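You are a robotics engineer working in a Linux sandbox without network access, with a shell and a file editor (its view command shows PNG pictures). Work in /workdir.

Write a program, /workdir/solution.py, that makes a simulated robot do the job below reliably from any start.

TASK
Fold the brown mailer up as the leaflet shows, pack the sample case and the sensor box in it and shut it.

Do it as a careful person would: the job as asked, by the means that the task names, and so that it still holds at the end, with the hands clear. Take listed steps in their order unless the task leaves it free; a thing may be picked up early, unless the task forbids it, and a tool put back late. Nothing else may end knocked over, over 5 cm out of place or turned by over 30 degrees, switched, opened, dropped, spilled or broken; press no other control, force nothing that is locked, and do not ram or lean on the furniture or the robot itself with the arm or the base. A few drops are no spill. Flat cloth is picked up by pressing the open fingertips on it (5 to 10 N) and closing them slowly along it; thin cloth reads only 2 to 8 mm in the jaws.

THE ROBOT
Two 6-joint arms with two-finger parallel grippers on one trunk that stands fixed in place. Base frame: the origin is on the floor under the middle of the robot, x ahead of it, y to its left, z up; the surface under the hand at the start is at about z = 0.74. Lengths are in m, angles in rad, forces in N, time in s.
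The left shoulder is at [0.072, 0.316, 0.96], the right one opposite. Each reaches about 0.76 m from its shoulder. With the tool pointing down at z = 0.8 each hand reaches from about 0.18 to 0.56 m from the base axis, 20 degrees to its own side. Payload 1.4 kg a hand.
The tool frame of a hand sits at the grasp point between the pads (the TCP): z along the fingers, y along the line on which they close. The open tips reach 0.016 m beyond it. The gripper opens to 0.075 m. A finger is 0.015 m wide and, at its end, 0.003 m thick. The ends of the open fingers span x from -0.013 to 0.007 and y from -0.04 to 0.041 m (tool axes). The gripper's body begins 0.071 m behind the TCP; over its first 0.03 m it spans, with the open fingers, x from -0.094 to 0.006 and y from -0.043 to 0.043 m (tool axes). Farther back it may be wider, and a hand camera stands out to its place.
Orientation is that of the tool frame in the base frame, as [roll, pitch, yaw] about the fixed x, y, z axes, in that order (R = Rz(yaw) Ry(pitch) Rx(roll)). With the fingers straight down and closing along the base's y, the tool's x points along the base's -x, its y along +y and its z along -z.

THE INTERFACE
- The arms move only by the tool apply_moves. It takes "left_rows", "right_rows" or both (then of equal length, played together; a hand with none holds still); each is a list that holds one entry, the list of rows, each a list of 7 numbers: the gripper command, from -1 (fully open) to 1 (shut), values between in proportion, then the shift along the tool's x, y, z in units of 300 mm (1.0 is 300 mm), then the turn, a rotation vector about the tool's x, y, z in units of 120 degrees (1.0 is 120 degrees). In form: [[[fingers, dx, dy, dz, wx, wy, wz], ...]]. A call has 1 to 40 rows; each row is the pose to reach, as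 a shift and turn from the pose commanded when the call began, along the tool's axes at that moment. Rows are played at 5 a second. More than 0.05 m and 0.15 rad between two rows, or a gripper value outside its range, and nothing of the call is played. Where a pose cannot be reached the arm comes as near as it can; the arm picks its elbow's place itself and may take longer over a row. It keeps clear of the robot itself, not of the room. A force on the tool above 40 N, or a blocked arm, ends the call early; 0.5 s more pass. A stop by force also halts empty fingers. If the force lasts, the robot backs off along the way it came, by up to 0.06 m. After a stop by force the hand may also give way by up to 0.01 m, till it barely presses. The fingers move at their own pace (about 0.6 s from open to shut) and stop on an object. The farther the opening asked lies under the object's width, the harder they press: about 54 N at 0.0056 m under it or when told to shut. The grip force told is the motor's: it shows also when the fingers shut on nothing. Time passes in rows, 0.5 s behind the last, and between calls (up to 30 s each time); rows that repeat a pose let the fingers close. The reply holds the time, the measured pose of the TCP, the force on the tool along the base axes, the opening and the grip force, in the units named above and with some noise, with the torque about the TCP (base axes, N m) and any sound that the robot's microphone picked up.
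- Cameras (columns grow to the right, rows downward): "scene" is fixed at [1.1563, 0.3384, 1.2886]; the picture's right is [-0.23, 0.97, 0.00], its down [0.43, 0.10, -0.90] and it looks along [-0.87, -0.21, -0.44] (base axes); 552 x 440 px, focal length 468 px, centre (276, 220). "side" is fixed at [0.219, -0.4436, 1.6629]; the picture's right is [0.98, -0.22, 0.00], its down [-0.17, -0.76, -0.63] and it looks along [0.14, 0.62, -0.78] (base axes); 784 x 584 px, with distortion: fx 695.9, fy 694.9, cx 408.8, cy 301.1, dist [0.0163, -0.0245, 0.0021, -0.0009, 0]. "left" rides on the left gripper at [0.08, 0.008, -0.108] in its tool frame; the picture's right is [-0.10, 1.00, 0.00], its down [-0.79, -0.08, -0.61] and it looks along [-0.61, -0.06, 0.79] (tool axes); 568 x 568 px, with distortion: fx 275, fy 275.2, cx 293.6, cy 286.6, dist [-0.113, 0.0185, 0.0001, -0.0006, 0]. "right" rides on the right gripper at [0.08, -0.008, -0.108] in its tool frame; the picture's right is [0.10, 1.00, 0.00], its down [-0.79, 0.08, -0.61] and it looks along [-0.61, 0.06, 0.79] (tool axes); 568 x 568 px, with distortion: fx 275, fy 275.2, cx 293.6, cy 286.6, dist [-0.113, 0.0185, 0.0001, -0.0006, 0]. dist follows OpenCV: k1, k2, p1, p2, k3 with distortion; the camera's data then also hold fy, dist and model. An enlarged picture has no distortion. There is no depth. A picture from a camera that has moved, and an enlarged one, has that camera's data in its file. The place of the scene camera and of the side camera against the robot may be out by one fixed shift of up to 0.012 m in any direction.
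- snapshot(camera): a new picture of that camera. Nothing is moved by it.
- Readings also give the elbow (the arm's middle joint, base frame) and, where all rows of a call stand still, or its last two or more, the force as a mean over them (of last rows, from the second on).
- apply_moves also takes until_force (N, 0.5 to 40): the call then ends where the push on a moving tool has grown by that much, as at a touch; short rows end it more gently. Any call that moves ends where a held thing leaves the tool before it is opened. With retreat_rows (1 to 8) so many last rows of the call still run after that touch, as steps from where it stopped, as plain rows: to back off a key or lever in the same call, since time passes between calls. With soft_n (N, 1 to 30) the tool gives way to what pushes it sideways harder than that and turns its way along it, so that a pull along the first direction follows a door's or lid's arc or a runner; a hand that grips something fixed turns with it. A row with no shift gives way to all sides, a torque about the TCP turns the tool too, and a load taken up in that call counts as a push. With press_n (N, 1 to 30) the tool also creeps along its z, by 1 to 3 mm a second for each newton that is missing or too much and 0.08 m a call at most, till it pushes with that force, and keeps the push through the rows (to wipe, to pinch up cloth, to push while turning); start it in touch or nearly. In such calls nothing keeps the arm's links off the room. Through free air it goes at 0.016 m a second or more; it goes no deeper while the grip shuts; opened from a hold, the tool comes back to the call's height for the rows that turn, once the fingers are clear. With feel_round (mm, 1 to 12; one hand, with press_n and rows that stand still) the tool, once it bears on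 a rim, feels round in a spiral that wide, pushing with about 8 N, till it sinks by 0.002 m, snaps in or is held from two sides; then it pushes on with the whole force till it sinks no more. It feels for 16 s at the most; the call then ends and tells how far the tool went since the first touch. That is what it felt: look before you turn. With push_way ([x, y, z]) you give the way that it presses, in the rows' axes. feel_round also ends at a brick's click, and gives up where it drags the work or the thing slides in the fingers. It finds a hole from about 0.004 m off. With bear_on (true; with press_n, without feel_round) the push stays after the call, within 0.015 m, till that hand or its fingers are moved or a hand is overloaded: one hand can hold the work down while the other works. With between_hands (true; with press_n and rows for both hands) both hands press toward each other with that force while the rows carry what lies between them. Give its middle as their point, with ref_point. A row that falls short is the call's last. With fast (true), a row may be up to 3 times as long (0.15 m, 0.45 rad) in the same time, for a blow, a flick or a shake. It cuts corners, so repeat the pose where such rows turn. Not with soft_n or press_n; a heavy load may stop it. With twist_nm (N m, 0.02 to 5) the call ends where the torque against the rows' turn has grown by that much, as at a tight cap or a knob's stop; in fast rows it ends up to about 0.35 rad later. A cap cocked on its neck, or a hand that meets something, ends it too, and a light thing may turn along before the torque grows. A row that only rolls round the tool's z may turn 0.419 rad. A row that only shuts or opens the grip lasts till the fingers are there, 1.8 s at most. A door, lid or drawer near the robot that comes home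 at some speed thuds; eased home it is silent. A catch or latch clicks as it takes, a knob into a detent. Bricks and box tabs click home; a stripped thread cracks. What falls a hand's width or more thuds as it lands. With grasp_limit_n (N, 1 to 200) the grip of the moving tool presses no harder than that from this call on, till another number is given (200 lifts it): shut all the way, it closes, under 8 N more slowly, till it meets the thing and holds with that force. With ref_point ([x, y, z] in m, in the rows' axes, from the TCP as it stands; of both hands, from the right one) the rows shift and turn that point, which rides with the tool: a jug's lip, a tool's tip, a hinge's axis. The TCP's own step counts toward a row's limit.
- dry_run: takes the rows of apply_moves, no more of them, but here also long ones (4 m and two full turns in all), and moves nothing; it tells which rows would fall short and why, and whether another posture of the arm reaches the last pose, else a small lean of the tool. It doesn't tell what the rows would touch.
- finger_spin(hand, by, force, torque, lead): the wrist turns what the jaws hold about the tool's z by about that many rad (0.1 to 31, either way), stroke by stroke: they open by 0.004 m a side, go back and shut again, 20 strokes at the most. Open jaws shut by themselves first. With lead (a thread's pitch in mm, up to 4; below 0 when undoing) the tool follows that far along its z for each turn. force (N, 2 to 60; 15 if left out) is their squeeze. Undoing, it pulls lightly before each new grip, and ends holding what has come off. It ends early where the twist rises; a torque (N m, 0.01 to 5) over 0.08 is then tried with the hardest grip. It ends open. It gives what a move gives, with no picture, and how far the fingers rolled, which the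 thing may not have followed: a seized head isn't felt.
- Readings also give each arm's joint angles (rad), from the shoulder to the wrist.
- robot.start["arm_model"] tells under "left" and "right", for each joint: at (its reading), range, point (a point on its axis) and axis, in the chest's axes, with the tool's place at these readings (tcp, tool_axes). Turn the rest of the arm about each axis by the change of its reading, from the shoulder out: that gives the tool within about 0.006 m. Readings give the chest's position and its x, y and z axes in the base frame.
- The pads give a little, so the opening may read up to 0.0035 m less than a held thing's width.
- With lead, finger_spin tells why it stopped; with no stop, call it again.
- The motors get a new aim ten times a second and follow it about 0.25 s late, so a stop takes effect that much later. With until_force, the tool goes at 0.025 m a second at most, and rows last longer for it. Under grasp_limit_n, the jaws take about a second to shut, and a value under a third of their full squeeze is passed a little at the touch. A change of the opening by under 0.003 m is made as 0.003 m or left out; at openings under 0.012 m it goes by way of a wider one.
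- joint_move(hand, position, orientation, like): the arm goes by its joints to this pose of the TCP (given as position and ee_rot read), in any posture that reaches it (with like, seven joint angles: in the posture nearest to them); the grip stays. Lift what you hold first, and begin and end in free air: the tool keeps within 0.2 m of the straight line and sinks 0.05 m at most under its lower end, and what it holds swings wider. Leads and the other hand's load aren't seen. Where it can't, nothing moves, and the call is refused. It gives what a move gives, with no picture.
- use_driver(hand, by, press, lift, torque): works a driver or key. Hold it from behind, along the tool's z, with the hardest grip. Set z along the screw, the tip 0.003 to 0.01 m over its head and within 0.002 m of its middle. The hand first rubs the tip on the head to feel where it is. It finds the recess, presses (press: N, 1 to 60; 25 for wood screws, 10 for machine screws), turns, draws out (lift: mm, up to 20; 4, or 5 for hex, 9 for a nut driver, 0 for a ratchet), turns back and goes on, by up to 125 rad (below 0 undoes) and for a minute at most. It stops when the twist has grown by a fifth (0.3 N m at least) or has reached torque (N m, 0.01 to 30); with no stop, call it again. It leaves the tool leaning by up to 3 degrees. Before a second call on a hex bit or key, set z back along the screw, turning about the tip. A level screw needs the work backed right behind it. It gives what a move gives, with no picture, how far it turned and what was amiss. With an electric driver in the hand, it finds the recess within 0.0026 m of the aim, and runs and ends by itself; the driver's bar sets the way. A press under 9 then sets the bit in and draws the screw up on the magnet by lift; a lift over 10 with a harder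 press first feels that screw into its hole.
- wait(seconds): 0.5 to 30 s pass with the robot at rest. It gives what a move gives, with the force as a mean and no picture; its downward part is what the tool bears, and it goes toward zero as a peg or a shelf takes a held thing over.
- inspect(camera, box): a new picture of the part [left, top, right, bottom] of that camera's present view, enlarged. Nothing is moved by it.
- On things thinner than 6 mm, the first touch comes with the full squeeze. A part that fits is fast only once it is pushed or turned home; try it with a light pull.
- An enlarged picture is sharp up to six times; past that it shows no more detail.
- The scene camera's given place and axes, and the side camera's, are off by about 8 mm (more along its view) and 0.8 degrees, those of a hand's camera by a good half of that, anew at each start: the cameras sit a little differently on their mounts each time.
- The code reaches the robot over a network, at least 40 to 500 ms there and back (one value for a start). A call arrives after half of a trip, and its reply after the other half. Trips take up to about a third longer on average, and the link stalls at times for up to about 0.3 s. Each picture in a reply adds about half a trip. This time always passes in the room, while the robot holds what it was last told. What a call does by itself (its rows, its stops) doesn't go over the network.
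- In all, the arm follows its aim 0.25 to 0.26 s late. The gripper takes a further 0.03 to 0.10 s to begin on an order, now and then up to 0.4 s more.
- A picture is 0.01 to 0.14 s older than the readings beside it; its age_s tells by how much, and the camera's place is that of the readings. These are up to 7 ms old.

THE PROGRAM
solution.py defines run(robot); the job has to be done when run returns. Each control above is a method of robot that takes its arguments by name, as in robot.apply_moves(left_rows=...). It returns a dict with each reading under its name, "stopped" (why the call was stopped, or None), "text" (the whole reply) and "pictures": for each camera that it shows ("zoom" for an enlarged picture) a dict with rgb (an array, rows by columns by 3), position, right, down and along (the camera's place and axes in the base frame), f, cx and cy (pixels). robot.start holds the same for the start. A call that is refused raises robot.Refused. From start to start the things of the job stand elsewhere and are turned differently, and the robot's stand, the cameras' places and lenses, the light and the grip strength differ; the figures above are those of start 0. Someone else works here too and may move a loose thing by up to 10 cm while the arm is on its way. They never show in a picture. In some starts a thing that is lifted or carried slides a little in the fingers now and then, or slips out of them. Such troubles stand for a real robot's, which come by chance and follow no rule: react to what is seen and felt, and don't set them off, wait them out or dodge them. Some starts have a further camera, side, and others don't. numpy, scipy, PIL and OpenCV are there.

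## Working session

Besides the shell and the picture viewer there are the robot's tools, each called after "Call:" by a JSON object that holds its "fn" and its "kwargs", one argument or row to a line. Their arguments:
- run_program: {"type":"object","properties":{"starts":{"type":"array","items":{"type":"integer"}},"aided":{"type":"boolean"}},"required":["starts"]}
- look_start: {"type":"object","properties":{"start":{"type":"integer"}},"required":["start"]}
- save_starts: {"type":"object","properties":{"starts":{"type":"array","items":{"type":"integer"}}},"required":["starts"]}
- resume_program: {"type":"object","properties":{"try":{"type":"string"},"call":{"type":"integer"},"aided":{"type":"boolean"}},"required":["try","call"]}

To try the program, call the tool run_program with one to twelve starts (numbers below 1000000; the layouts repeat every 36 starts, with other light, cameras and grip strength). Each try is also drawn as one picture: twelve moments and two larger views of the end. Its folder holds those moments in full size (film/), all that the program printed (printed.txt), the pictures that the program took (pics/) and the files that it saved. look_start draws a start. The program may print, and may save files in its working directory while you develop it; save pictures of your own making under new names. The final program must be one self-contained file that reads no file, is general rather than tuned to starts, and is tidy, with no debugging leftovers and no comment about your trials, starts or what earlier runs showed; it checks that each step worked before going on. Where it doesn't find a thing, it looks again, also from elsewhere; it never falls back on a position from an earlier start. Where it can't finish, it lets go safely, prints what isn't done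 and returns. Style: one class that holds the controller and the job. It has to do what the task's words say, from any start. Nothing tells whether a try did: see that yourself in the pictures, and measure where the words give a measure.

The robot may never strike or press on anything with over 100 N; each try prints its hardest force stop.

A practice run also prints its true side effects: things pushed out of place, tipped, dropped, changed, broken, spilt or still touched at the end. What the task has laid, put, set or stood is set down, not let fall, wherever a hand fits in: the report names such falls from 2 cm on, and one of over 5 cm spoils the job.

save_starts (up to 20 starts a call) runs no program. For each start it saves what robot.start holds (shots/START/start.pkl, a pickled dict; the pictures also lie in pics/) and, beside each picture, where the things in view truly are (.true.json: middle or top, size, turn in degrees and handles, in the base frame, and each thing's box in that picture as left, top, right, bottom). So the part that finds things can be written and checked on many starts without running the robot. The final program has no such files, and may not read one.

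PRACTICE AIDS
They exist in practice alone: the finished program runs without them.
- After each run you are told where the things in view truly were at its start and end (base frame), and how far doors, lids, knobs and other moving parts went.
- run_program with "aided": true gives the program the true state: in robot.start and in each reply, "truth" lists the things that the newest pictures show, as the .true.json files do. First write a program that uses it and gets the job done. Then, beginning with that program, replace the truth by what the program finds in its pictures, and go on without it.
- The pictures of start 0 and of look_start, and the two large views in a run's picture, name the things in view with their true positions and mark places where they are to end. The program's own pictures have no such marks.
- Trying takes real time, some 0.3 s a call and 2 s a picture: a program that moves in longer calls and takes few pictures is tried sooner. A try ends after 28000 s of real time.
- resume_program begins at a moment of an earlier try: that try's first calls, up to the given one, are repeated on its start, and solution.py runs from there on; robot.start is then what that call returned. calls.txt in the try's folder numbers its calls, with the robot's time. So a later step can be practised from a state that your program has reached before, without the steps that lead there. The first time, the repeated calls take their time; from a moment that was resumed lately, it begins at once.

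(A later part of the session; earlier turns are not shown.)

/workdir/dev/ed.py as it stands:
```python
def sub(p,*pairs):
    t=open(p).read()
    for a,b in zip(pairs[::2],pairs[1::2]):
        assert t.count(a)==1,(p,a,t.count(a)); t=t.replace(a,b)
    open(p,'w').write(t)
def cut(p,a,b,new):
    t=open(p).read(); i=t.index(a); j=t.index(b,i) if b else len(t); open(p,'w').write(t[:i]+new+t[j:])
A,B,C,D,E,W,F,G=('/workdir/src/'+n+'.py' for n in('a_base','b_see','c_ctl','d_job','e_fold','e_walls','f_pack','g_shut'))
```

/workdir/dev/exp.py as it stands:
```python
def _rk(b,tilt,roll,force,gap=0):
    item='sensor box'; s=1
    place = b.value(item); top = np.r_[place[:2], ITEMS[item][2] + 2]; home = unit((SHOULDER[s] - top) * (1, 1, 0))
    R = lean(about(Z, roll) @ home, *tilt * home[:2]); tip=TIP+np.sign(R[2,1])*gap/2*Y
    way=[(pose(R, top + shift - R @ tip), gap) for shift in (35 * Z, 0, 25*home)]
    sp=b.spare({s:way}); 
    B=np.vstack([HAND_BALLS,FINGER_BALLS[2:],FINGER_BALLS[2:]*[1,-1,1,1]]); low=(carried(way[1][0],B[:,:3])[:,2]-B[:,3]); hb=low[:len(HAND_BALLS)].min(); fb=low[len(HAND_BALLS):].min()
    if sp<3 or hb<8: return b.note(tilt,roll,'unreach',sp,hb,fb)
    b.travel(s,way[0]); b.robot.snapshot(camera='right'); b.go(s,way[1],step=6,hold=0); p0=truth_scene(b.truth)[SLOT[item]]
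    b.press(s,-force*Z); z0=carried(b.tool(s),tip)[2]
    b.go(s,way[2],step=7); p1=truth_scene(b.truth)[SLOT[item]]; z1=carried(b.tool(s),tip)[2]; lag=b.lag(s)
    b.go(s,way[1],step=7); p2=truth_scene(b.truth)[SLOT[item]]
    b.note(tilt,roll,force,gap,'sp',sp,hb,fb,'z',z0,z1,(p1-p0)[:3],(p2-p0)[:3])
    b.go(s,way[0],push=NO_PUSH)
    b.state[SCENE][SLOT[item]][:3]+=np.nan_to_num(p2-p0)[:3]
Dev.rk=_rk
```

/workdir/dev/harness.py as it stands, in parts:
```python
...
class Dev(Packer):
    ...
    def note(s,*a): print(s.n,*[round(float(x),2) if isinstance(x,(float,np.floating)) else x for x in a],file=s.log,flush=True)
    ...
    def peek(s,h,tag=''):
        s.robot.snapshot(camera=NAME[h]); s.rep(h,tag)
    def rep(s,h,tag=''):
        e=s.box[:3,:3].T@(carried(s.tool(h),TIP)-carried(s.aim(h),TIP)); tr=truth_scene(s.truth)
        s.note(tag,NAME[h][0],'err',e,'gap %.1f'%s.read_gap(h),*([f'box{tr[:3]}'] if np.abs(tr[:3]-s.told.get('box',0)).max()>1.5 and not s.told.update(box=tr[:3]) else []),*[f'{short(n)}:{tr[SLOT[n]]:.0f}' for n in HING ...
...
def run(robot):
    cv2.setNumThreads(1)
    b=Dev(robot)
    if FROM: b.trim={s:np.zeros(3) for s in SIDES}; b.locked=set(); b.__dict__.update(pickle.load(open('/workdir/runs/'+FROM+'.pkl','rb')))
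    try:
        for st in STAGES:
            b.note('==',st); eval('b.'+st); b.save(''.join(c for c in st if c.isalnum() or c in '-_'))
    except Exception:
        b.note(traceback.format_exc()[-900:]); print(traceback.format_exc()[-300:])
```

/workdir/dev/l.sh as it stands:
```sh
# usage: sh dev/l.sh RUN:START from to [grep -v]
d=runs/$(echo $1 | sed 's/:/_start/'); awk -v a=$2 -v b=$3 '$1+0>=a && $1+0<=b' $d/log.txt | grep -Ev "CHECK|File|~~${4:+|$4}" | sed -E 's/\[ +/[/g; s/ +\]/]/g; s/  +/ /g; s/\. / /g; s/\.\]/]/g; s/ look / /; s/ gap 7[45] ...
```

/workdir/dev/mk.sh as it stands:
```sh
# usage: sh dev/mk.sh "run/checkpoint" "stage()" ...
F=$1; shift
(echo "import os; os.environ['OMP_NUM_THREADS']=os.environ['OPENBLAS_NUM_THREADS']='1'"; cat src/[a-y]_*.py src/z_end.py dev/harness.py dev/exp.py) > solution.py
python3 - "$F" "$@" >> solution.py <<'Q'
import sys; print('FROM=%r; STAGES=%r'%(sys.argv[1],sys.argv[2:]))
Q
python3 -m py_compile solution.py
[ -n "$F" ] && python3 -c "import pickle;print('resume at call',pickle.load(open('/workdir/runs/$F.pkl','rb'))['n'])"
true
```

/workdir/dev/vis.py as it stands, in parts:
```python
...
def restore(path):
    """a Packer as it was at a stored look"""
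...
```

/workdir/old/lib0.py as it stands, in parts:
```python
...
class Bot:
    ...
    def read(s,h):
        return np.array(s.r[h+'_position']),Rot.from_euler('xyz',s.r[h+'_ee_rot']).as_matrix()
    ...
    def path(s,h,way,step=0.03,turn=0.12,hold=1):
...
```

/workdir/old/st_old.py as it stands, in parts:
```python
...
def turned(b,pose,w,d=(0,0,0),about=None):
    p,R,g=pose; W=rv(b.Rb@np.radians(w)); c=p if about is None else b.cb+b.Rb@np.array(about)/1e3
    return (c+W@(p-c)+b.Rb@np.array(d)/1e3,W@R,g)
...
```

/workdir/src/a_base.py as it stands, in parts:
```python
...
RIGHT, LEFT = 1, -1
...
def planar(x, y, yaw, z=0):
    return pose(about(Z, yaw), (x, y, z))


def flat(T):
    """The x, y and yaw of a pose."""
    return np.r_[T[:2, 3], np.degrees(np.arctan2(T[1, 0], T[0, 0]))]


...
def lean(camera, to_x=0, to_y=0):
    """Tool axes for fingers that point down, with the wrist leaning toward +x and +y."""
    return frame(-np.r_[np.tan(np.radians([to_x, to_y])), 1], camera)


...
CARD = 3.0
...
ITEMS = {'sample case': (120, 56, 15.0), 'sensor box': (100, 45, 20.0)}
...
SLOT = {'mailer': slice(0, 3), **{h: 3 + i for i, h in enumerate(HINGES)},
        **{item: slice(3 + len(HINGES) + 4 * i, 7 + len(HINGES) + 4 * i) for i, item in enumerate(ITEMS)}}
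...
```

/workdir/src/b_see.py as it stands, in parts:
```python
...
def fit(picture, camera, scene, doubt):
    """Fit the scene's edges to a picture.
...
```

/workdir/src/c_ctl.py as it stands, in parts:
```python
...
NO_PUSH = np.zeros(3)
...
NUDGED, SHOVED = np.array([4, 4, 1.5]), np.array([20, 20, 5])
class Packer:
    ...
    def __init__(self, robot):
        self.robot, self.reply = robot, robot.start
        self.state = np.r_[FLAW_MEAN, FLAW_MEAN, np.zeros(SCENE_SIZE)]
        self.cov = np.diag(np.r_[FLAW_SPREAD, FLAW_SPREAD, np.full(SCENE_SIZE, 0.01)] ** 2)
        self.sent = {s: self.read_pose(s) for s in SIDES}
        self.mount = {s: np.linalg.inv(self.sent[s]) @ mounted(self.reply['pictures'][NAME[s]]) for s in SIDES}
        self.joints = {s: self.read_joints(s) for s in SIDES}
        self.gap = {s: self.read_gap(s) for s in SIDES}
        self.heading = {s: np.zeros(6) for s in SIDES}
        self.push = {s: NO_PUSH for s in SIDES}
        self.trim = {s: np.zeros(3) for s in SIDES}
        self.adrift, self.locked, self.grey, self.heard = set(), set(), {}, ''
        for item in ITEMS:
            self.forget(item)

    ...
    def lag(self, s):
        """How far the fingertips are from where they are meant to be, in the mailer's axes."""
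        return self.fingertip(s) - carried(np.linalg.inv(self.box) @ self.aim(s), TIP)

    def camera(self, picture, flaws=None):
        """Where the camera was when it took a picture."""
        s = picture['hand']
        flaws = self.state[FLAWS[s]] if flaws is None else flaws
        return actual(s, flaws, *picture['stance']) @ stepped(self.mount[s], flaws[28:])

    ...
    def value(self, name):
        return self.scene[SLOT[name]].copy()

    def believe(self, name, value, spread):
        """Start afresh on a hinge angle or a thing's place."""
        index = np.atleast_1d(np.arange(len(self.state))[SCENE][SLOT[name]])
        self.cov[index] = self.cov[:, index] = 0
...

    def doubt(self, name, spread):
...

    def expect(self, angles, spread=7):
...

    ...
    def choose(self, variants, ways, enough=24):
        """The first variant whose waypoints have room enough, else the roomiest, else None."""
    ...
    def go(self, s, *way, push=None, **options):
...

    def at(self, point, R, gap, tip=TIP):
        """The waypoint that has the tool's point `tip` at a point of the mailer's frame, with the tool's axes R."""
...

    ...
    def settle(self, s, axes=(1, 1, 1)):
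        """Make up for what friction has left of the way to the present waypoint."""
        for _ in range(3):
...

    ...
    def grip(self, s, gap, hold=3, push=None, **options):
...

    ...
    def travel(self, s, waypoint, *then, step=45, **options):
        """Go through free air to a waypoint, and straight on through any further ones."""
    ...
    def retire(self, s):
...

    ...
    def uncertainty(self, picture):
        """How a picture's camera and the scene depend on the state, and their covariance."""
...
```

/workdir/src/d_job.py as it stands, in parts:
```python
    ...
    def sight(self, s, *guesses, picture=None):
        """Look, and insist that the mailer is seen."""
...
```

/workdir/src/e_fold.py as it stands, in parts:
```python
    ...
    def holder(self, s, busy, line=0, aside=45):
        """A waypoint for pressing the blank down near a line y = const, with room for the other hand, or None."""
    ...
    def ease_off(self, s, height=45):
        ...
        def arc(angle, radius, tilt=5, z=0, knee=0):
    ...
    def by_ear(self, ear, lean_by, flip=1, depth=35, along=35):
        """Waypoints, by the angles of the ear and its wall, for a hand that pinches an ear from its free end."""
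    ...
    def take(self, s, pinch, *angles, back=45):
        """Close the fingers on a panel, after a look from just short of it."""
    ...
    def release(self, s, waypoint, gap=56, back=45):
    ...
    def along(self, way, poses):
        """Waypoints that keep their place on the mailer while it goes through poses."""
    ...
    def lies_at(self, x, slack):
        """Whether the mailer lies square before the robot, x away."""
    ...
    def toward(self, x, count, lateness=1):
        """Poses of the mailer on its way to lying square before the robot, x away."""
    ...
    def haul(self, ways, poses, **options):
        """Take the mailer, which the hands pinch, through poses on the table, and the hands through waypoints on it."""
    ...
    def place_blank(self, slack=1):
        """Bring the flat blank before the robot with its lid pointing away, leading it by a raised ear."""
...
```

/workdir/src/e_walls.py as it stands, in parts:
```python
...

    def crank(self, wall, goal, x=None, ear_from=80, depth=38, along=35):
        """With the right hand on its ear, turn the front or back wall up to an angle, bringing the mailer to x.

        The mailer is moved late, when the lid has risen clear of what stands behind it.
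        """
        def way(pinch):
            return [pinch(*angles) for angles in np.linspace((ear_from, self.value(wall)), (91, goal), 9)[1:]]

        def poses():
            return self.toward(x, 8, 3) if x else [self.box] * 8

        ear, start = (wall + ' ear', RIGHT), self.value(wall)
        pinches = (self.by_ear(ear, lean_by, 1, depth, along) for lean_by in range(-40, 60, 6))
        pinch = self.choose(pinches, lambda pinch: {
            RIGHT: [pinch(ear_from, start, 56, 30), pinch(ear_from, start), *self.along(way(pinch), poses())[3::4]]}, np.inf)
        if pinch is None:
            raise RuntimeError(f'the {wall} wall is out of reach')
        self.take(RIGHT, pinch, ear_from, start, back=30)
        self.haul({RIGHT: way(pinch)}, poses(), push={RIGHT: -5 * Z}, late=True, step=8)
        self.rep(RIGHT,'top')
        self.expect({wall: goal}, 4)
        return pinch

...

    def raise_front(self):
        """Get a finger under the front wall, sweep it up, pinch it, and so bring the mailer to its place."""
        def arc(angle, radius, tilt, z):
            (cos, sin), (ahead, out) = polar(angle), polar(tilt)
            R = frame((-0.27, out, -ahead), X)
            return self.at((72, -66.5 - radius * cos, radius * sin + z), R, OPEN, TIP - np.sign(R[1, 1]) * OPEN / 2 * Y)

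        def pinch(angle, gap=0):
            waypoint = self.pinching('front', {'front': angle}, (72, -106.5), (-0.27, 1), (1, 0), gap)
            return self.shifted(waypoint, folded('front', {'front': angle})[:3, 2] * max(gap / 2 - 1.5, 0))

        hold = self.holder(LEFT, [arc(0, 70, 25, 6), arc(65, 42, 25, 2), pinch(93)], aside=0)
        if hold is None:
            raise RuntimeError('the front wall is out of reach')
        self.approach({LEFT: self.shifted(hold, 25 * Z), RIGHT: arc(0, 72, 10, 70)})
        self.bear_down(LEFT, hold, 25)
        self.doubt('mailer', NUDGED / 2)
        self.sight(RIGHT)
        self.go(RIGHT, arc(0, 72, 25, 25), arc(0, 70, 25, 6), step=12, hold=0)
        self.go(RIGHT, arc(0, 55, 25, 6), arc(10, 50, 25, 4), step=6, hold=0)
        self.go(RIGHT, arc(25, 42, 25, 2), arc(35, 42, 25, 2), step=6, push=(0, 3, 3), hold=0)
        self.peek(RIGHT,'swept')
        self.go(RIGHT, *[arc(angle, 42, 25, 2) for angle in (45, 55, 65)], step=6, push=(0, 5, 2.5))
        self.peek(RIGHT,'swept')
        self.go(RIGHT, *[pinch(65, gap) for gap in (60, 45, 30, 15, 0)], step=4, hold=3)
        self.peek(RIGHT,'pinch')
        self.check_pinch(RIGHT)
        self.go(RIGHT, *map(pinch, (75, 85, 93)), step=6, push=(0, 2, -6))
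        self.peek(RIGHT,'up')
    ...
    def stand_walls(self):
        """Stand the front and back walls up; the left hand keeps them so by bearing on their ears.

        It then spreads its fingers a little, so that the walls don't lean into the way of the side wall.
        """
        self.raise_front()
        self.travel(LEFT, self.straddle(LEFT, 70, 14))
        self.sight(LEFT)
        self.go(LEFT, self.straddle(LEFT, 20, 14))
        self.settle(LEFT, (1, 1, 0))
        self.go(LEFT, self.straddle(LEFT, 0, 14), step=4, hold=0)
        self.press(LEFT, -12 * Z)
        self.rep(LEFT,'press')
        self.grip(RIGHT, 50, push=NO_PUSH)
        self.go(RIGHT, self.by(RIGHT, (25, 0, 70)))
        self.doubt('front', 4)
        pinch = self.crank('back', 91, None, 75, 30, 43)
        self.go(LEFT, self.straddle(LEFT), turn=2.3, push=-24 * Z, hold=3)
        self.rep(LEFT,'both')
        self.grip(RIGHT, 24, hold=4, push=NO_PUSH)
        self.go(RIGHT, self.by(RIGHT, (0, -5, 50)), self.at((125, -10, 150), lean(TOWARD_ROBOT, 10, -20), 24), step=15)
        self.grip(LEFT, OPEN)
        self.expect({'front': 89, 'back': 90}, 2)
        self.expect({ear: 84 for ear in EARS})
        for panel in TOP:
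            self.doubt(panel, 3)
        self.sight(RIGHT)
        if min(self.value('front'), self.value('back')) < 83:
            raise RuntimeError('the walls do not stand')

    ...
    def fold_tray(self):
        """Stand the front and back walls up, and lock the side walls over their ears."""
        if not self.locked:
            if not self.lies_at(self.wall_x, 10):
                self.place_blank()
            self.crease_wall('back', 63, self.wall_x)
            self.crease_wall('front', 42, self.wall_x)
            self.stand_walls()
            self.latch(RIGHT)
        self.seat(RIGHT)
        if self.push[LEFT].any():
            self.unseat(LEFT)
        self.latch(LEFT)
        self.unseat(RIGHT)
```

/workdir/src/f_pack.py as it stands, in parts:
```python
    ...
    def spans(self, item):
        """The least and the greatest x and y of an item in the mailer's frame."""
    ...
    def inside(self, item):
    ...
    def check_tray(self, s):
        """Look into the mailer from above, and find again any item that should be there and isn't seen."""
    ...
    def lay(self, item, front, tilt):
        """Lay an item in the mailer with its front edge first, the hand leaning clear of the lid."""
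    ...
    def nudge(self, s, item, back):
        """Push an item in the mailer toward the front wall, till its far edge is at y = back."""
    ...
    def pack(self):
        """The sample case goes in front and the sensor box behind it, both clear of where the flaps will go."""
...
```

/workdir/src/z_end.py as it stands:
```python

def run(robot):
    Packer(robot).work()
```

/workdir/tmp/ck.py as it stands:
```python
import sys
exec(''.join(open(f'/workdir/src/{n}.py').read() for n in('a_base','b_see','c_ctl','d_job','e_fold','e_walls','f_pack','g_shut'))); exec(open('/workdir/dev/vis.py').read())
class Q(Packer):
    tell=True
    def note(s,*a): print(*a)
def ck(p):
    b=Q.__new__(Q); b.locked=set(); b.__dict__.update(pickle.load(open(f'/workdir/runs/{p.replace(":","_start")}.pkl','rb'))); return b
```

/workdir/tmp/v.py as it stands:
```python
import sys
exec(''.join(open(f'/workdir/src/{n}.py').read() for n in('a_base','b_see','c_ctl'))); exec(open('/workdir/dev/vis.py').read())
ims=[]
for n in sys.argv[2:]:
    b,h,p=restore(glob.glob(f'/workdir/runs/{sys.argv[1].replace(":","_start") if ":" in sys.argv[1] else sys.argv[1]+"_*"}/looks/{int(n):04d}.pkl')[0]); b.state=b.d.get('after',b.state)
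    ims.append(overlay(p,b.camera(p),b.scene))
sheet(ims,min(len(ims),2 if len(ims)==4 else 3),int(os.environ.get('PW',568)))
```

```bash
cd /workdir; python3 - <<'Q'
import sys; sys.path.insert(0,'dev')
from ed import *
cut(W,"    def crank(self","    def raise_front",'''    def crank(self, wall, goal, x=None):
        """With the right hand on its ear, turn the front or back wall up to an angle, bringing the mailer to x.

        The mailer is moved late, when the lid has risen clear of what stands behind it.
        """
        def way(pinch):
            return [pinch(*angles) for angles in np.linspace(start, (ear_to, goal), 9)[1:]]

        def poses():
            return self.toward(x, 8, 3) if x else [self.box] * 8

        ear, (ear_from, ear_to, *spot) = (wall + ' ear', RIGHT), (80, 85, 38, 35) if goal < 70 else (75, 91, 30, 43)
        start = np.clip(self.value(ear) + 14, 60, ear_from), self.value(wall)
        pinch = self.choose((self.by_ear(ear, lean_by, 1, *spot) for lean_by in range(-40, 60, 3)), lambda pinch: {
            RIGHT: [pinch(*start, 56, 30), pinch(*start), *self.along(way(pinch), poses())[3::4]]}, np.inf)
        if pinch is None:
            raise RuntimeError(f'the {wall} wall is out of reach')
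        self.take(RIGHT, pinch, *start, back=30)
        self.haul({RIGHT: way(pinch)}, poses(), push={RIGHT: -5 * Z}, late=True, step=8)
        self.rep(RIGHT,'top')
        self.expect({wall: goal}, 4)
        return pinch

    def crease_wall(self, wall, goal, x):
        """Bend the front or back wall up so that it stays raised, and leave the mailer at x."""
        rest = 0.55 * goal - 5
        if self.value(wall) > 0.6 * rest and abs(self.value('mailer')[0] - x) < 12:
            return
        self.retire(LEFT)
        pinch = self.crank(wall, goal, x)
        self.go(RIGHT, pinch(85, 0.85 * goal), pinch(85, 0.7 * goal), step=10, hold=0)
        self.release(RIGHT, pinch(85, rest + 2), back=30)
        self.expect({wall: rest}, 4)
        self.retire(RIGHT)
        self.sight(RIGHT, {}, {wall: 0})
        if self.value(wall) < 0.6 * rest:
            raise RuntimeError(f'the {wall} wall does not stay up')

''')
sub(W,"""        hold = self.holder(LEFT, [arc(0, 70, 25, 6), arc(65, 42, 25, 2), pinch(93)], aside=0)
""","""        def entry():
            if self.value('front') > 35:
                return arc(35, 80, 10, 50), arc(35, 78, 25, 15), arc(30, 70, 25, 2), arc(28, 55, 25, 2), arc(25, 45, 25, 2)
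            return arc(0, 72, 10, 70), arc(0, 72, 25, 25), arc(0, 70, 25, 6), arc(0, 55, 25, 6), arc(10, 50, 25, 4)

        hold = self.holder(LEFT, [entry()[2], arc(65, 42, 25, 2), pinch(93)], aside=0)
""","RIGHT: arc(0, 72, 10, 70)})","RIGHT: entry()[0]})",
"""        self.go(RIGHT, arc(0, 72, 25, 25), arc(0, 70, 25, 6), step=12, hold=0)
        self.go(RIGHT, arc(0, 55, 25, 6), arc(10, 50, 25, 4), step=6, hold=0)
""","""        self.go(RIGHT, *entry()[1:3], step=12, hold=0)
        self.go(RIGHT, *entry()[3:], step=6, hold=0)
""","pinch = self.crank('back', 91, None, 75, 30, 43)","self.crank('back', 91)",
"""            if not self.lies_at(self.wall_x, 10):
                self.place_blank()
            self.crease_wall('back', 63, self.wall_x)
            self.crease_wall('front', 42, self.wall_x)
""","""            if self.value('front') < 35:
                if not self.lies_at(self.wall_x, 10):
                    self.place_blank()
                self.crease_wall('back', 63, self.wall_x)
                self.crease_wall('front', 42, self.wall_x)
            elif not self.lies_at(self.tray_x + 5, 2.5):
                self.crease_wall('back', 88, self.tray_x + 5)
""")
Q
cat src/f_pack.py src/g_shut.py; W=150 sh dev/l.sh 103:27 440 999 | tail -42
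```

```text
    # ------------------------------------------------------------ packing

    def place_tray(self, x):
        """If the folded mailer has been shifted, take it between the two hands and slide it back."""
        def beside(s, off):
            return self.at((s * (111 + off), -15, 22), lean(camera, s * tilt), 0)

        for _ in range(4):
            if self.lies_at(x, 4):
                return
            poses = self.toward(x, 8)
            for count, tilt, camera in itertools.product((8, 5, 3), (30, 15, 45), (-Y, Y)):
                ways = {s: [beside(s, 35), *self.along([beside(s, 0), beside(s, 35)], 2 * [poses[count - 1]])] for s in SIDES}
                if self.spare(ways) > 12:
                    break
            else:
                raise RuntimeError('the mailer is out of reach')
            self.approach({s: self.shifted(beside(s, 35), 30 * Z) for s in SIDES})
            self.move({s: [beside(s, 30)] for s in SIDES}, hold=0)
            self.move({s: [beside(s, 0)] for s in SIDES}, {s: -4 * s * X for s in SIDES}, step=5, late=True, hold=2)
            before = self.box
            self.haul({s: [beside(s, 0)] * count for s in SIDES}, poses[:count], step=8)
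            self.peek(RIGHT,'slid')
            self.move({s: [beside(s, 35)] for s in SIDES}, dict.fromkeys(SIDES, NO_PUSH))
            self.move({s: [self.by(s, back=50)] for s in SIDES}, hold=0)
            for item in ITEMS:
                T = np.linalg.inv(before) @ planar(*self.value(item))
                if (abs(T[:2, 3]) < (108, 66)).all():
                    self.believe(item, (*flat(self.box @ T), CARD), (5, 5, 4, 0.01))
            for s in SIDES:
                self.retire(s)
                self.sight(s)
        raise RuntimeError('the mailer does not come into place')

    def spans(self, item):
        """The least and the greatest x and y of an item in the mailer's frame."""
        corners = footprint(item, np.linalg.inv(self.box) @ planar(*self.value(item)))
        return corners.min(0), corners.max(0)

    def inside(self, item):
        low, high = self.spans(item)
        return (low > (-103, -68)).all() and (high < (103, 68)).all()

    def check_tray(self, s):
        """Look into the mailer from above, and find again any item that should be there and isn't seen."""
        items = [item for item in ITEMS if self.inside(item)]
        self.travel(s, self.at((25 * s, -35, 105), lean(s * X, 5 * s, -18), OPEN))
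        self.doubt('mailer', NUDGED / 2)
        for item in items:
            self.doubt(item, (3, 3, 3, 0))
        seen = self.sight(s)
        for item in items:
            if (seen[item] or 0) < 0.5:
                self.find_item(item)

    def lay(self, item, front, tilt):
        """Lay an item in the mailer with its front edge first, the hand leaning clear of the lid."""
        s, hold = self.pick(item, upright=True)
        if hold[2, 2] > -0.999:
            return self.park(item, s, hold)
        turned = planar(0, ITEMS[item][1] / 2, 0 if s * hold[0, 0] > 0 else 180) @ hold
        x = np.clip(8 * s - turned[0, 3], -12, 12)

        def tilted(z, ahead=0, aside=0):
            return self.box @ pose(about(X, tilt), (x + aside * s, front - ahead, CARD + z)) @ turned

        start = pose(p=30 * Z) @ self.aim(s)
        self.carry(s, item, start, step=10)
        self.carry(s, item, *self.swing(s, start, tilted(30, front + 45, 250)))
        self.carry(s, item, tilted(88, front + 45, 225), tilted(88, front + 30), tilted(60, 6), tilted(24))
        self.settle(s, (1, 1, 0))
        self.carry(s, item, tilted(1), step=4, push=-Z)
        self.rep(s,'down')
        self.grip(s, ITEMS[item][1] + 7, hold=4, push=NO_PUSH, grasp_limit_n=200)
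        self.believe(item, (*flat(self.box @ planar(x, front + ITEMS[item][1] / 2, 0)), CARD), (4, 4, 3, 0.01))
        self.go(s, self.by(s, (0, -8, 46)), self.by(s, (0, -25, 100)), step=10, hold=0)
        self.check_tray(s)

    def nudge(self, s, item, back):
        """Push an item in the mailer toward the front wall, till its far edge is at y = back."""
        (left, _), (right, now) = self.spans(item)

        def behind(y, z):
            return self.at((np.clip((left + right) / 2, -25, 25), y, z), lean(s * X, 0, -18), 0)

        self.go(s, behind(now - 10, 90), behind(now + 5, 50), behind(now + 13, 25), step=15)
        self.settle(s, (1, 1, 0))
        self.go(s, behind(now + 13, 11), behind(back + 7, 11), step=4, hold=2)
        self.rep(s,'nudged')
        self.believe(item, (*flat(self.box @ planar((left + right) / 2, back - ITEMS[item][1] / 2, 0)), CARD), (3, 5, 4, 0.01))
        self.go(s, behind(back + 12, 40), behind(back - 10, 100), hold=0)
        self.check_tray(s)

    def stow(self, item, front, tilt, back=None):
        for _ in range(5):
            if not self.inside(item):
                self.lay(item, front, tilt)
            elif back is not None and self.spans(item)[1][1] > back + 6:
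                self.nudge(LEFT, item, back)
            else:
                self.note(item,*self.spans(item))
                return
        raise RuntimeError(f'the {item} does not come to lie in its place')

    def pack(self):
        """The sample case goes in front and the sensor box behind it, both clear of where the flaps will go."""
        self.place_tray(self.tray_x + 5)
        self.retire(RIGHT)
        self.stow('sample case', -25, 10, back=3)
        self.retire(LEFT)
        self.stow('sensor box', 15, 20)

    # ------------------------------------------------------------ the lid

    def crease_flap(self):
        """Pinch the flap and bend it forward."""
        def pinch(angle, gap=0, back=0):
            angles = {**TRAY, 'lid': self.value('lid'), 'flap': angle}
            return self.pinching('flap', angles, (45, 299), (-0.5, -0.87), (1, 0), gap, back)

        for item in ITEMS:
            self.forget(item)
        start = self.value('flap')
        self.take(RIGHT, pinch, start, back=50)
        self.go(RIGHT, *[self.shifted(pinch(start + (84 - start) * k), 25 * k * Y) for k in np.arange(1, 9) / 8],
                push=-4 * Z, step=8)
        self.peek(RIGHT,'top')
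        self.state[SCENE][:3] = flat(self.box @ pose(p=15 * Y))
        self.doubt('mailer', NUDGED * 2)
        self.release(RIGHT, pinch(46), 40, 50)
        self.expect({'flap': 44}, 5)
        self.doubt('lid', 4)
        self.sight(RIGHT, {}, {'flap': 20})

    def by_wing(self, s, angle, lid, gap=0, back=0):
        """The waypoint for a hand that pinches a wing from its tip, its camera toward the lid's hinge."""
        way = np.array([-s, -1]) * polar(37 + max(0, lid - 31))
        return self.pinching(('wing', s), {**TRAY, 'lid': lid, ('wing', s): angle}, (144 * s, 215.4), way, (0, -1), gap, back)

    def fold_wings(self):
        """Pinch both wings, fold them forward and lower the lid till they are between the side walls."""
        def now(gap=0, back=0):
            return {s: self.by_wing(s, self.value(('wing', s)), self.value('lid'), gap, back) for s in SIDES}

        self.approach(now(50, 45))
        self.doubt('mailer', NUDGED / 2)
        for s in SIDES:
            self.sight(s)
        self.move({s: [waypoint] for s, waypoint in now(50).items()}, step=12, hold=0)
        self.move({s: [waypoint] for s, waypoint in now().items()}, hold=4)
        for s in SIDES:
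            self.rep(s,'pinch')
            self.check_pinch(s)
        stops = {s: np.linspace((self.value(('wing', s)), self.value('lid')), (94, 0), 10)[1:] for s in SIDES}
        self.haul({s: [self.by_wing(s, *stop) for stop in stops[s]] for s in SIDES}, self.toward(410, 9), step=8)
        self.peek(RIGHT,'folded')
        self.move({s: [self.by_wing(s, 94, lid) for lid in range(7, 36, 7)] for s in SIDES},
                  dict.fromkeys(SIDES, -2 * Z), step=6)
        self.peek(RIGHT,'lowered')
        self.go(RIGHT, self.by_wing(RIGHT, 91, 35, 14), hold=4, push=NO_PUSH)
        self.go(RIGHT, self.by_wing(RIGHT, 89, 32, 14, 36))
        self.expect({'lid': 31, **dict.fromkeys(WINGS, 90)}, 4)
        self.doubt('flap', 4)

    def on_flap(self, lid, flap, radius, tilt, off=0, x=-10, gap=0):
        """The waypoint with the right hand's nearer fingertip on the outside of the flap."""
        T, R = folded('flap', {**TRAY, 'lid': lid, 'flap': flap}), lean(X, 32, -tilt)
        return self.at(carried(T, (x, 261.3 + radius, -off)), R, gap, TIP + 4 * X - np.sign(R[1, 1]) * gap / 2 * Y)

    def on_lid(self, lid, radius, tilt, x, gap):
        """The waypoint with the right hand's farther fingertip on the outside of the lid."""
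        T, R = folded('lid', {**TRAY, 'lid': lid}), lean(X, 32, -tilt)
        return self.at(carried(T, (x, 131.4 + radius, 0)), R, gap, TIP + 4 * X + np.sign(R[1, 1]) * (gap / 2 + 2) * Y)

    def lower_lid(self):
        """The right hand takes the lid over from the left and bends it down so far that it keeps the wings in."""
        def finger(lid, off=0):
            return self.on_flap(lid, self.value('flap') + 5, 15, 10, off)

        self.go(RIGHT, self.by(RIGHT, (50, 0, 70), 0))
        self.travel(RIGHT, self.shifted(finger(self.value('lid'), 35), 75 * X))
        self.sight(RIGHT)
        lid = self.value('lid')
        self.go(RIGHT, finger(lid, 25), finger(lid, 10), hold=0)
        self.go(RIGHT, finger(lid + 1), step=4, push=-4 * Z, hold=2)
        self.peek(RIGHT,'on')
        self.go(LEFT, self.by_wing(LEFT, 92, lid, 16), hold=4, push=NO_PUSH)
        self.go(LEFT, self.by_wing(LEFT, 90, lid - 3, 16, 36), hold=0)
        self.go(LEFT, self.by(LEFT, (-70, 0, 15)))
        self.go(RIGHT, *map(finger, np.linspace(lid, 62, 6)[1:]), step=6, push=-2 * Z)
        self.peek(RIGHT,'down')
        self.go(RIGHT, self.by(RIGHT, 50 * Z), self.by(RIGHT, (75, 0, 60)), push=NO_PUSH)
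        self.expect({'lid': 36, 'flap': 43}, 4)
        self.doubt('mailer', NUDGED)
        self.sight(RIGHT)

    def back_up(self):
        """Stand the left hand's fingers on the table against the back wall, so that the box cannot slide away."""
        R = lean(TOWARD_ROBOT, -40)
        self.travel(LEFT, self.at((-140, 105, 60), R, 0), self.at((-48, 92, 15), R, 0), step=25)
        self.go(LEFT, self.at((-48, 82, 6), R, 0), self.at((-48, 73, 5), R, 0), step=4)
        self.settle(LEFT, (0, 1, 0))
        self.press(LEFT, -14 * Z)
        self.rep(LEFT,'backed')
        self.doubt('mailer', NUDGED)

    def tuck(self):
        """Straddle the flap's crease; one finger bends the flap in behind the front wall, the other lowers the lid."""
        def finger(lid, flap, radius=42, off=0):
            tilt = np.degrees(np.arcsin((radius * polar(flap)[1] + 3) / 54)) + lid - 90
            return self.on_flap(lid, flap, radius, max(8, tilt), off, -58, 52)

        self.back_up()
        self.sight(RIGHT)
        lid, flap = self.value('lid'), self.value('flap')
        self.travel(RIGHT, finger(lid, flap, off=25))
        self.go(RIGHT, finger(lid, flap, off=3), step=8)
        self.go(RIGHT, finger(lid + 4, 70), finger(lid + 6, 95), push=(0, 2.5, -1), step=4, hold=0)
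        self.go(RIGHT, finger(lid + 10, 118), finger(52, 124), push=(0, 3.5, -2), step=4, hold=2)
        self.settle(RIGHT, (0, 1, 1))
        self.peek(RIGHT,'bent')
        self.go(RIGHT, finger(60, 124), finger(67, 121), finger(73, 118, 38), push=(0, 2.5, -5), step=4, hold=2)
        self.settle(RIGHT, (0, 1, 1))
        self.peek(RIGHT,'in')
        self.go(RIGHT, self.on_lid(74, 78, 10, -58, 64), self.on_lid(78, 80, 0, -58, OPEN), push=-4 * Z, step=5)
        self.go(RIGHT, self.on_lid(90, 80, 0, -58, OPEN), push=-12 * Z, step=4, hold=3)
        self.peek(RIGHT,'pressed')
        self.ease_off(RIGHT)
        self.ease_off(LEFT, 5)
        self.go(LEFT, self.by(LEFT, (-20, 20, 10)), self.by(LEFT, (-90, 30, 60)))
        self.expect({'lid': 90, 'flap': 90}, 3)

    def press_lid(self):
        """Press home a lid whose flap is in."""
        lid = self.value('lid')
        self.travel(RIGHT, self.shifted(self.on_lid(lid, 105, 0, 0, 0), 30 * Z))
        self.go(RIGHT, *[self.on_lid(angle, 105, 0, 0, 0) for angle in (lid, 90)], push=-10 * Z, late=True, step=5, hold=4)
        self.ease_off(RIGHT)
        self.expect({'lid': 90, 'flap': 90}, 3)

    def shut(self):
        """Fold the wings and the flap, tuck them in, and see that the lid stays down."""
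        if self.value('lid') < 65 or self.value('flap') < 80:
            self.place_tray(self.tray_x + 15 if min(map(self.value, WINGS)) < 75 else 405)
            if self.value('flap') < 35:
                self.crease_flap()
            if min(map(self.value, WINGS)) < 75:
                self.fold_wings()
                self.lower_lid()
            self.tuck()
        elif self.value('lid') < 86:
            self.press_lid()
        for s in SIDES:
            self.retire(s)
        self.doubt('mailer', NUDGED)
        for s in SIDES:
            self.sight(s, {}, {'lid': 80, 'flap': 92}, {'lid': 70, 'flap': 35}, {'lid': 50, 'flap': 55})
        if self.value('lid') < 86 or self.value('flap') < 80:
            raise RuntimeError('the lid is not shut')

    # ------------------------------------------------------------ the job

    def work(self):
        steps = [('find the things', self.survey, 1), ('clear the things out of the way', self.clear_away, 4),
                 ('crease the blank', self.crease_blank, 6), ('fold the mailer up', self.fold_tray, 4),
                 ('pack the things', self.pack, 5), ('shut the lid', self.shut, 4)]
        try:
            while steps:
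                self.attempt(*steps[0])
                del steps[0]
            print('The mailer is folded, packed and shut.')
        except (RuntimeError, self.robot.Refused) as mishap:
            print(f'Stopped: {mishap}. Still to do:', ', '.join(what for what, *_ in steps) + '.')
            self.let_go()
440 r 0.84 d[2.4 3.1 0] box[379.2 -4.2 -89.5] e[0.2 0.8 0.5] flap=44!47(0.9)
440 == fold_wings
443 r 0.92 d[2.2 -0.9 -0.1] box[378.7 -2.6 -89] e[-0.3 2.4 1]
444 l 0.79 d[-2.3 -3.1 -0.1] box[380.7 -3.9 -89.4] e[1.7 1.1 0.6] flap=46(-)
446 pinch r err [-1.2 -0.8 -2.6] gap 2.2 box[378 -5 -89]
446 pinch l err [0.4 -1.5 -3.5] gap 2.2
448 folded r err [2.3 -0.3 -4] gap 2.2 box[411 0 -91] rw:93 lw:94
450 lowered r err [0.1 1.7 2.7] gap 2.2 box[409 0 -90] rw:94 lw:93
450 TIGHT ['right'] {'limit': 9}
451 TIGHT ['right'] {'limit': 9}
452 == lower_lid
455 r 0.69 d[1.6 3 0.1] box[407.3 1.7 -90.3] e[-0.7 1.7 -0.3] lid=33(0.9) rw=84(0.4) lw=90(-)
458 on r err [-0.1 1.8 -1.4] gap 0.0 flap:74
458 TIGHT ['left'] {'limit': 9}
460 TIGHT ['left'] {'limit': 9}
463 down r err [0.7 -1.4 0.2] gap 0.0 lid:61 flap:57 rw:88
465 r 0.66 d[0.4 -2.9 0.2] box[408.8 3.5 -89.1] e[-0.2 3.5 0.9] lid=38(0.9) flap=55!47(0.5) rw=84!87(0.4)
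465 == tuck
471 backed l err [-1.1 0.9 -2.8] gap 0.0 box[407 0 -89] flap:47 rw:87
472 r 0.67 d[-1.3 0.1 0.1] box[407.8 3.1 -88.3] e[0.8 3.1 0.7] flap=52!47(0.7) rw=84!87(0.4)
480 bent r err [2 -0.5 -2.1] gap 52.2 lid:53 flap:125 rw:88
485 in r err [1.4 2.2 0.1] gap 52.6 lid:71 flap:125 rw:89
488 pressed r err [2.7 8.5 6.3] box[404 -3 -88] lid:83 flap:96 rw:89
496 r 0.83 d[-4.9 2.4 0.1] box[402.5 -1.5 -87.7] e[0.5 0.5 -0.7] lid=87(0.7) flap=90(-) rw=84!89(-)
497 l 0.83 d[-0.7 2.6 -0] box[401.4 -2 -87.4] e[-0.6 -0 -0.4] rw=84!89(-)
```

```bash
cd /workdir; for r in 27 0 24 35 39 68; do echo "# $r"; grep -E "^[0-9]+ (sample case|sensor box) \[.*\] \[|nudged|pressed| in r| bent " runs/103_start$r/log.txt | sed -E 's/\[ +/[/g; s/  +/ /g' | cut -c1-90; done; W=190 sh dev/l.sh 103:27 385 432 | grep -E "sampl|down|nudg" | sed -E 's/box\[[^]]*\] e\[[^]]*\]//'; ls runs/103_start27/film | tail -3
```

```text
# 27
402 nudged l err [1. 9.2 2.4] gap 0.0
410 nudged l err [1.4 4.8 -1.4] gap 0.0
413 sample case [-64.8 -51.5] [55.2 4.7]
429 sensor box [-45.5 16.8] [54.6 61.9]
480 bent r err [2. -0.5 -2.1] gap 52.2 lid:53 flap:125 rw:88
485 in r err [1.4 2.2 0.1] gap 52.6 lid:71 flap:125 rw:89
488 pressed r err [2.7 8.5 6.3] gap 74.9 box[404. -3. -88.] lid:83 flap:96 rw:89
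# 0
669 nudged l err [-0.2 9. 2.8] gap 0.0
677 nudged l err [1.7 5. 0.3] gap 0.0
680 sample case [-65.9 -51.5] [54.9 6.2]
696 sensor box [-46.9 17.4] [53.7 63.7]
747 bent r err [3.3 0. 4.9] gap 51.8 lid:51 flap:127 rw:88
752 in r err [4.4 3.2 0.5] gap 52.2 lid:69 flap:125 rw:89
755 pressed r err [10.3 4.8 -3.5] gap 74.9 box[387. -15. -88.] lid:91 flap:89 rw:89
# 24
598 nudged l err [0.3 7.8 1.5] gap 0.0
601 sample case [-58.6 -49.2] [61.5 7. ]
617 sensor box [-49.7 18.2] [51.1 65.1]
668 bent r err [2.2 -1.2 -2.8] gap 52.0 lid:53 flap:128 rw:88
673 in r err [3.6 4. 1.3] gap 52.2 lid:70 flap:125 rw:89
676 pressed r err [8.6 4.2 -3.4] gap 74.9 box[409. -8. -86.] lid:91 flap:89 rw:89
# 35
371 nudged l err [-2.3 8.2 3.8] gap 0.0
379 nudged l err [2.9 4.2 0.4] gap 0.0
382 sample case [-62.8 -51.3] [57.4 5.1]
399 sensor box [-44.2 15.3] [56.5 61.9]
449 bent r err [1.6 1.1 0.2] gap 52.5 lid:50 flap:128 rw:88
453 > stopped in row 3 (right hand): the held thing left the tool; the commanded pose is n
455 in r err [-0.2 6. 0.4] gap 52.2 lid:69 flap:129 rw:89
458 pressed r err [4.6 8.4 -5.2] gap 74.9 box[403. -6. -87.] lid:91 flap:89 rw:89
# 39
380 nudged l err [0. 12.6 2.7] gap 0.0 box[364. -12. -92.]
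388 nudged l err [-0.7 5.1 -0.4] gap 0.0
391 sample case [-64.2 -49.3] [55.9 7. ]
407 sensor box [-46.4 15.6] [53.8 60.9]
457 bent r err [0.6 0.4 -2.3] gap 52.3 lid:52 flap:128 rw:88
462 in r err [-0.2 4.6 1. ] gap 52.5 lid:69 flap:127 rw:89
465 pressed r err [7. 4.4 -3.7] gap 75.0 box[401. -7. -88.] lid:91 flap:89 rw:89
# 68
335 nudged l err [0.2 6.3 2.5] gap 0.0
342 nudged l err [0.5 4.3 -1.1] gap 0.0
345 sample case [-69.8 -50. ] [50.7 7. ]
361 sensor box [-46.2 17. ] [54.1 62.8]
411 bent r err [2.2 0.2 -1.5] gap 52.2 lid:53 flap:125 rw:88
416 in r err [1.2 3.4 0.4] gap 52.4 lid:70 flap:124 rw:89
419 pressed r err [7.4 4.1 -3.6] gap 74.9 box[391. -7. -88.] lid:91 flap:89 rw:89
393 down l err [-1.1 -0.3 -4.7] gap 55.8
397 l 0.83 d[0.5 0.1 0.2]  sampl[370.2 -1.7 -89.9](1.0)e[1.2 -0.7 1.1]
402 nudged l err [1 9.2 2.4] gap 0.0
405 l 0.83 d[0.3 0.1 0.2]  sampl[351 -1.2 -90.2](0.9)e[1 -0.2 0.8]
410 nudged l err [1.4 4.8 -1.4] gap 0.0
413 l 0.85 d[-0 -0.4 0]  sampl[345.4 -1.9 -90.6](0.9)e[1.4 -0.9 0.4]
413 sample case [-64.8 -51.5] [55.2 4.7]
425 down r err [-2.5 2.2 1] gap 44.3
429 r 0.83 d[-0.6 -1.7 0.1]  flap=-0(0.8) sampl[339.7 -0.9 -94](0.9)e[0.7 1.1 -0] senso[409 -12.6 -90.2](1.0)e[1 -0.6 -0.2]
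09_820s.png
10_962s.png
11_1105s.png
```

```bash
cd /workdir; cat > tmp/t.py <<'Q'
exec(open('tmp/ck.py').read())
np.set_printoptions(precision=0)
for f in sorted(glob.glob('runs/09[6-9]_*/pack*.pkl')+glob.glob('runs/10*/pack*.pkl')):
  b=ck(f[5:-4].replace('_start',':')); print(f[5:],*b.spans('sample case'),*b.spans('sensor box'),np.round(flat(np.linalg.inv(b.box)@planar(*b.value('sample case')))))
Q
python3 tmp/t.py; PW=450 python3 tmp/v.py 103:27 413 429
```

```text
097_start4/pack350.pkl [-68. -56.] [52.  2.] [-45.  16.] [56. 64.] [ -8. -27.  -1.]
098_start35/pack426.pkl [-71. -61.] [52.  2.] [-51.  16.] [50. 62.] [-10. -30.  -3.]
103_start0/pack696.pkl [-69. -56.] [52.  1.] [-47.  17.] [54. 64.] [ -8. -28.  -0.]
103_start24/pack617.pkl [-62. -56.] [59.  1.] [-50.  18.] [51. 65.] [ -1. -27.   0.]
103_start27/pack429.pkl [-69. -62.] [55.  2.] [-45.  17.] [55. 62.] [ -7. -30.  -4.]
103_start35/pack399.pkl [-67. -57.] [54.  2.] [-44.  15.] [56. 62.] [ -6. -27.  -2.]
103_start39/pack407.pkl [-64. -59.] [57.  0.] [-46.  16.] [54. 61.] [ -4. -29.  -1.]
103_start68/pack361.pkl [-70. -56.] [52.  4.] [-46.  17.] [54. 63.] [ -9. -26.  -2.]
```

View /workdir/tmp/a.png

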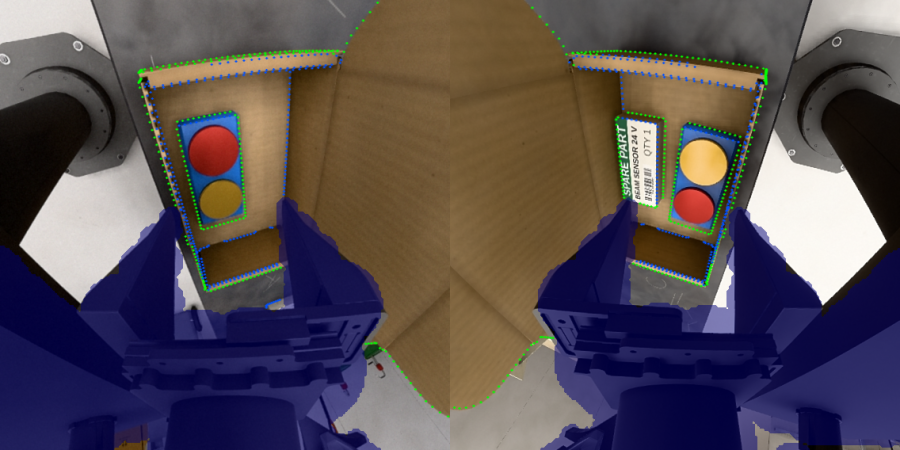

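```bash
cd /workdir; cat > tmp/t.py <<'Q'
exec(open('tmp/ck.py').read())
for r,ns in ((27,None),(0,None),(24,None),(35,None),(39,None),(68,None)):
 for f in sorted(glob.glob(f'runs/103_start{r}/looks/*.pkl'))[-2:]:
  out=[]
  for g in ({'lid':90,'flap':90},{'lid':86,'flap':93},{'lid':82,'flap':96},{'lid':77,'flap':100}):
    b,h,p=restore(f); b.expect(g,3); cam,(sl,d)=b.camera(p),b.uncertainty(p)
    sc,ch,*_=fit(p,cam,b.scene,d); out.append('%.0f:%.1f/%.0f'%(sc,b.value('lid')+ch[6+SLOT['lid']],b.value('flap')+ch[6+SLOT['flap']]))
  print(r,h,*out)
Q
python3 tmp/t.py;  PW=450 python3 tmp/v.py 103:27 496 497
```

```text
27 1 45:86.5/90 46:86.4/93 43:86.2/95 41:85.9/100
27 -1 31:91.3/90 44:86.1/93 44:85.9/96 43:85.7/100
0 1 33:90.6/90 30:89.6/93 29:84.3/97 26:89.1/100
0 -1 39:90.6/90 35:88.5/94 40:89.5/98 30:88.6/100
24 1 23:91.2/90 29:90.7/93 22:87.6/96 14:78.5/100
24 -1 35:91.2/90 30:88.4/93 29:90.4/96 30:87.8/97
35 1 36:90.7/90 35:86.2/93 27:89.0/96 25:78.7/101
35 -1 33:88.3/91 31:87.8/94 32:90.4/97 29:87.6/100
39 1 39:90.1/90 34:88.6/93 33:87.0/95 32:78.4/100
39 -1 35:90.7/90 27:87.8/93 35:90.3/96 27:87.4/100
68 1 38:90.7/90 31:88.4/93 31:87.3/96 28:78.2/100
68 -1 33:90.0/90 29:87.3/93 32:87.5/97 30:86.8/99
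```

View /workdir/tmp/a.png

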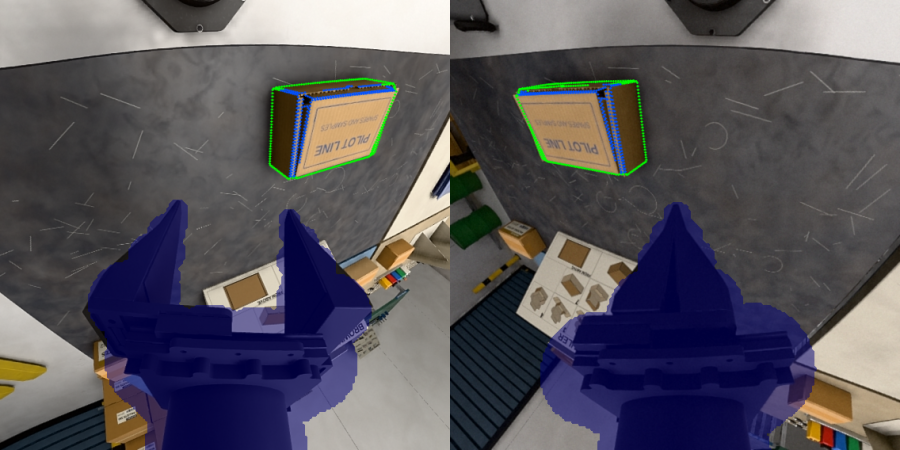

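```bash
cd /workdir; : > dev/exp.py; python3 - <<'Q'
import sys; sys.path.insert(0,'dev')
from ed import *
sub(G,"""        self.peek(RIGHT,'pressed')
        self.ease_off(RIGHT)
""","""        self.peek(RIGHT,'pressed')
        self.lid_down = self.lag(RIGHT)[2] < 1
        self.ease_off(RIGHT)
""","""push=-10 * Z, late=True, step=5, hold=4)
""","""push=-16 * Z, late=True, step=5, hold=4)
        self.peek(RIGHT,'pressed')
        self.lid_down = self.lag(RIGHT)[2] < 2
""","        elif self.value('lid') < 86:\n","        else:\n","if self.value('lid') < 86 or self.value('flap') < 80:","if not self.lid_down or self.value('lid') < 86 or self.value('flap') < 80:")
sub(C,"self.adrift, self.locked, self.grey, self.heard = set(), set(), {}, ''","self.adrift, self.locked, self.grey, self.heard, self.lid_down = set(), set(), {}, '', False")
sub(F,"def lay(self, item, front, tilt):","def lay(self, item, front, tilt, middle):",
"x = np.clip(8 * s - turned[0, 3], -12, 12)","x = np.clip(middle + (item == 'sensor box') * 6 * s - turned[0, 3], -14, 14)",
"self.grip(s, ITEMS[item][1] + 7, hold=4","self.grip(s, ITEMS[item][1] + 6, hold=4")
cut(F,"    def stow(self","    def pack(self",'''    def draw_back(self, item):
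        """Drag an item in the mailer away from the front wall, with the shut fingertips pressed on its top."""
        (left, front), (right, back) = self.spans(item)

        def above(y, z):
            return self.at(((left + right) / 2, (front + back) / 2 + y, CARD + ITEMS[item][2] + z), lean(-X, 0, -12), 0)

        self.retire(RIGHT)
        self.travel(LEFT, above(-20, 90))
        self.go(LEFT, above(0, 40), above(5, 14), step=15)
        self.settle(LEFT, (1, 1, 0))
        self.go(LEFT, above(5, 4), step=4, push=-3 * Z, hold=2)
        self.go(LEFT, above(20, 4), step=3, push=(0, 1.5, -3), hold=2)
        self.rep(LEFT,'drawn')
        self.believe(item, (*flat(self.box @ planar((left + right) / 2, (front + back) / 2 + 10, 0)), CARD), (3, 7, 4, 0.01))
        self.go(LEFT, above(15, 40), above(-10, 90), push=NO_PUSH, hold=0)
        self.doubt('mailer', NUDGED)
        self.check_tray(LEFT)

    def stow(self, item, front, tilt, middle=0, back=68):
        for _ in range(5):
            if not self.inside(item):
                self.lay(item, front, tilt, middle)
            elif self.spans(item)[1][1] > back + 6:
                self.nudge(LEFT, item, back)
            else:
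                self.note(item,*self.spans(item))
                return
        raise RuntimeError(f'the {item} does not come to lie in its place')

''')
cut(F,"        self.retire(RIGHT)\n        self.stow('sample case'",None,'''        if not self.inside('sensor box') or not self.inside('sample case'):
            self.retire(RIGHT)
            self.stow('sample case', -25, 10, back=3)
            self.retire(LEFT)
            self.stow('sensor box', 15.5, 20, np.mean(self.spans('sample case'), 0)[0])
        for _ in range(3):
            self.note('case',*self.spans('sample case'))
            if self.spans('sample case')[0][1] < -57.5:
                self.draw_back('sample case')
        if not all(map(self.inside, ITEMS)):
            raise RuntimeError('the things are not both in the mailer')
''')
Q
sed -i "s/b.locked=set(); b.__dict__/b.locked=set(); b.lid_down=False; b.__dict__/" dev/harness.py; sh dev/mk.sh 103_start27/pack429 "go_on(4)"
```

```text
resume at call 429
```

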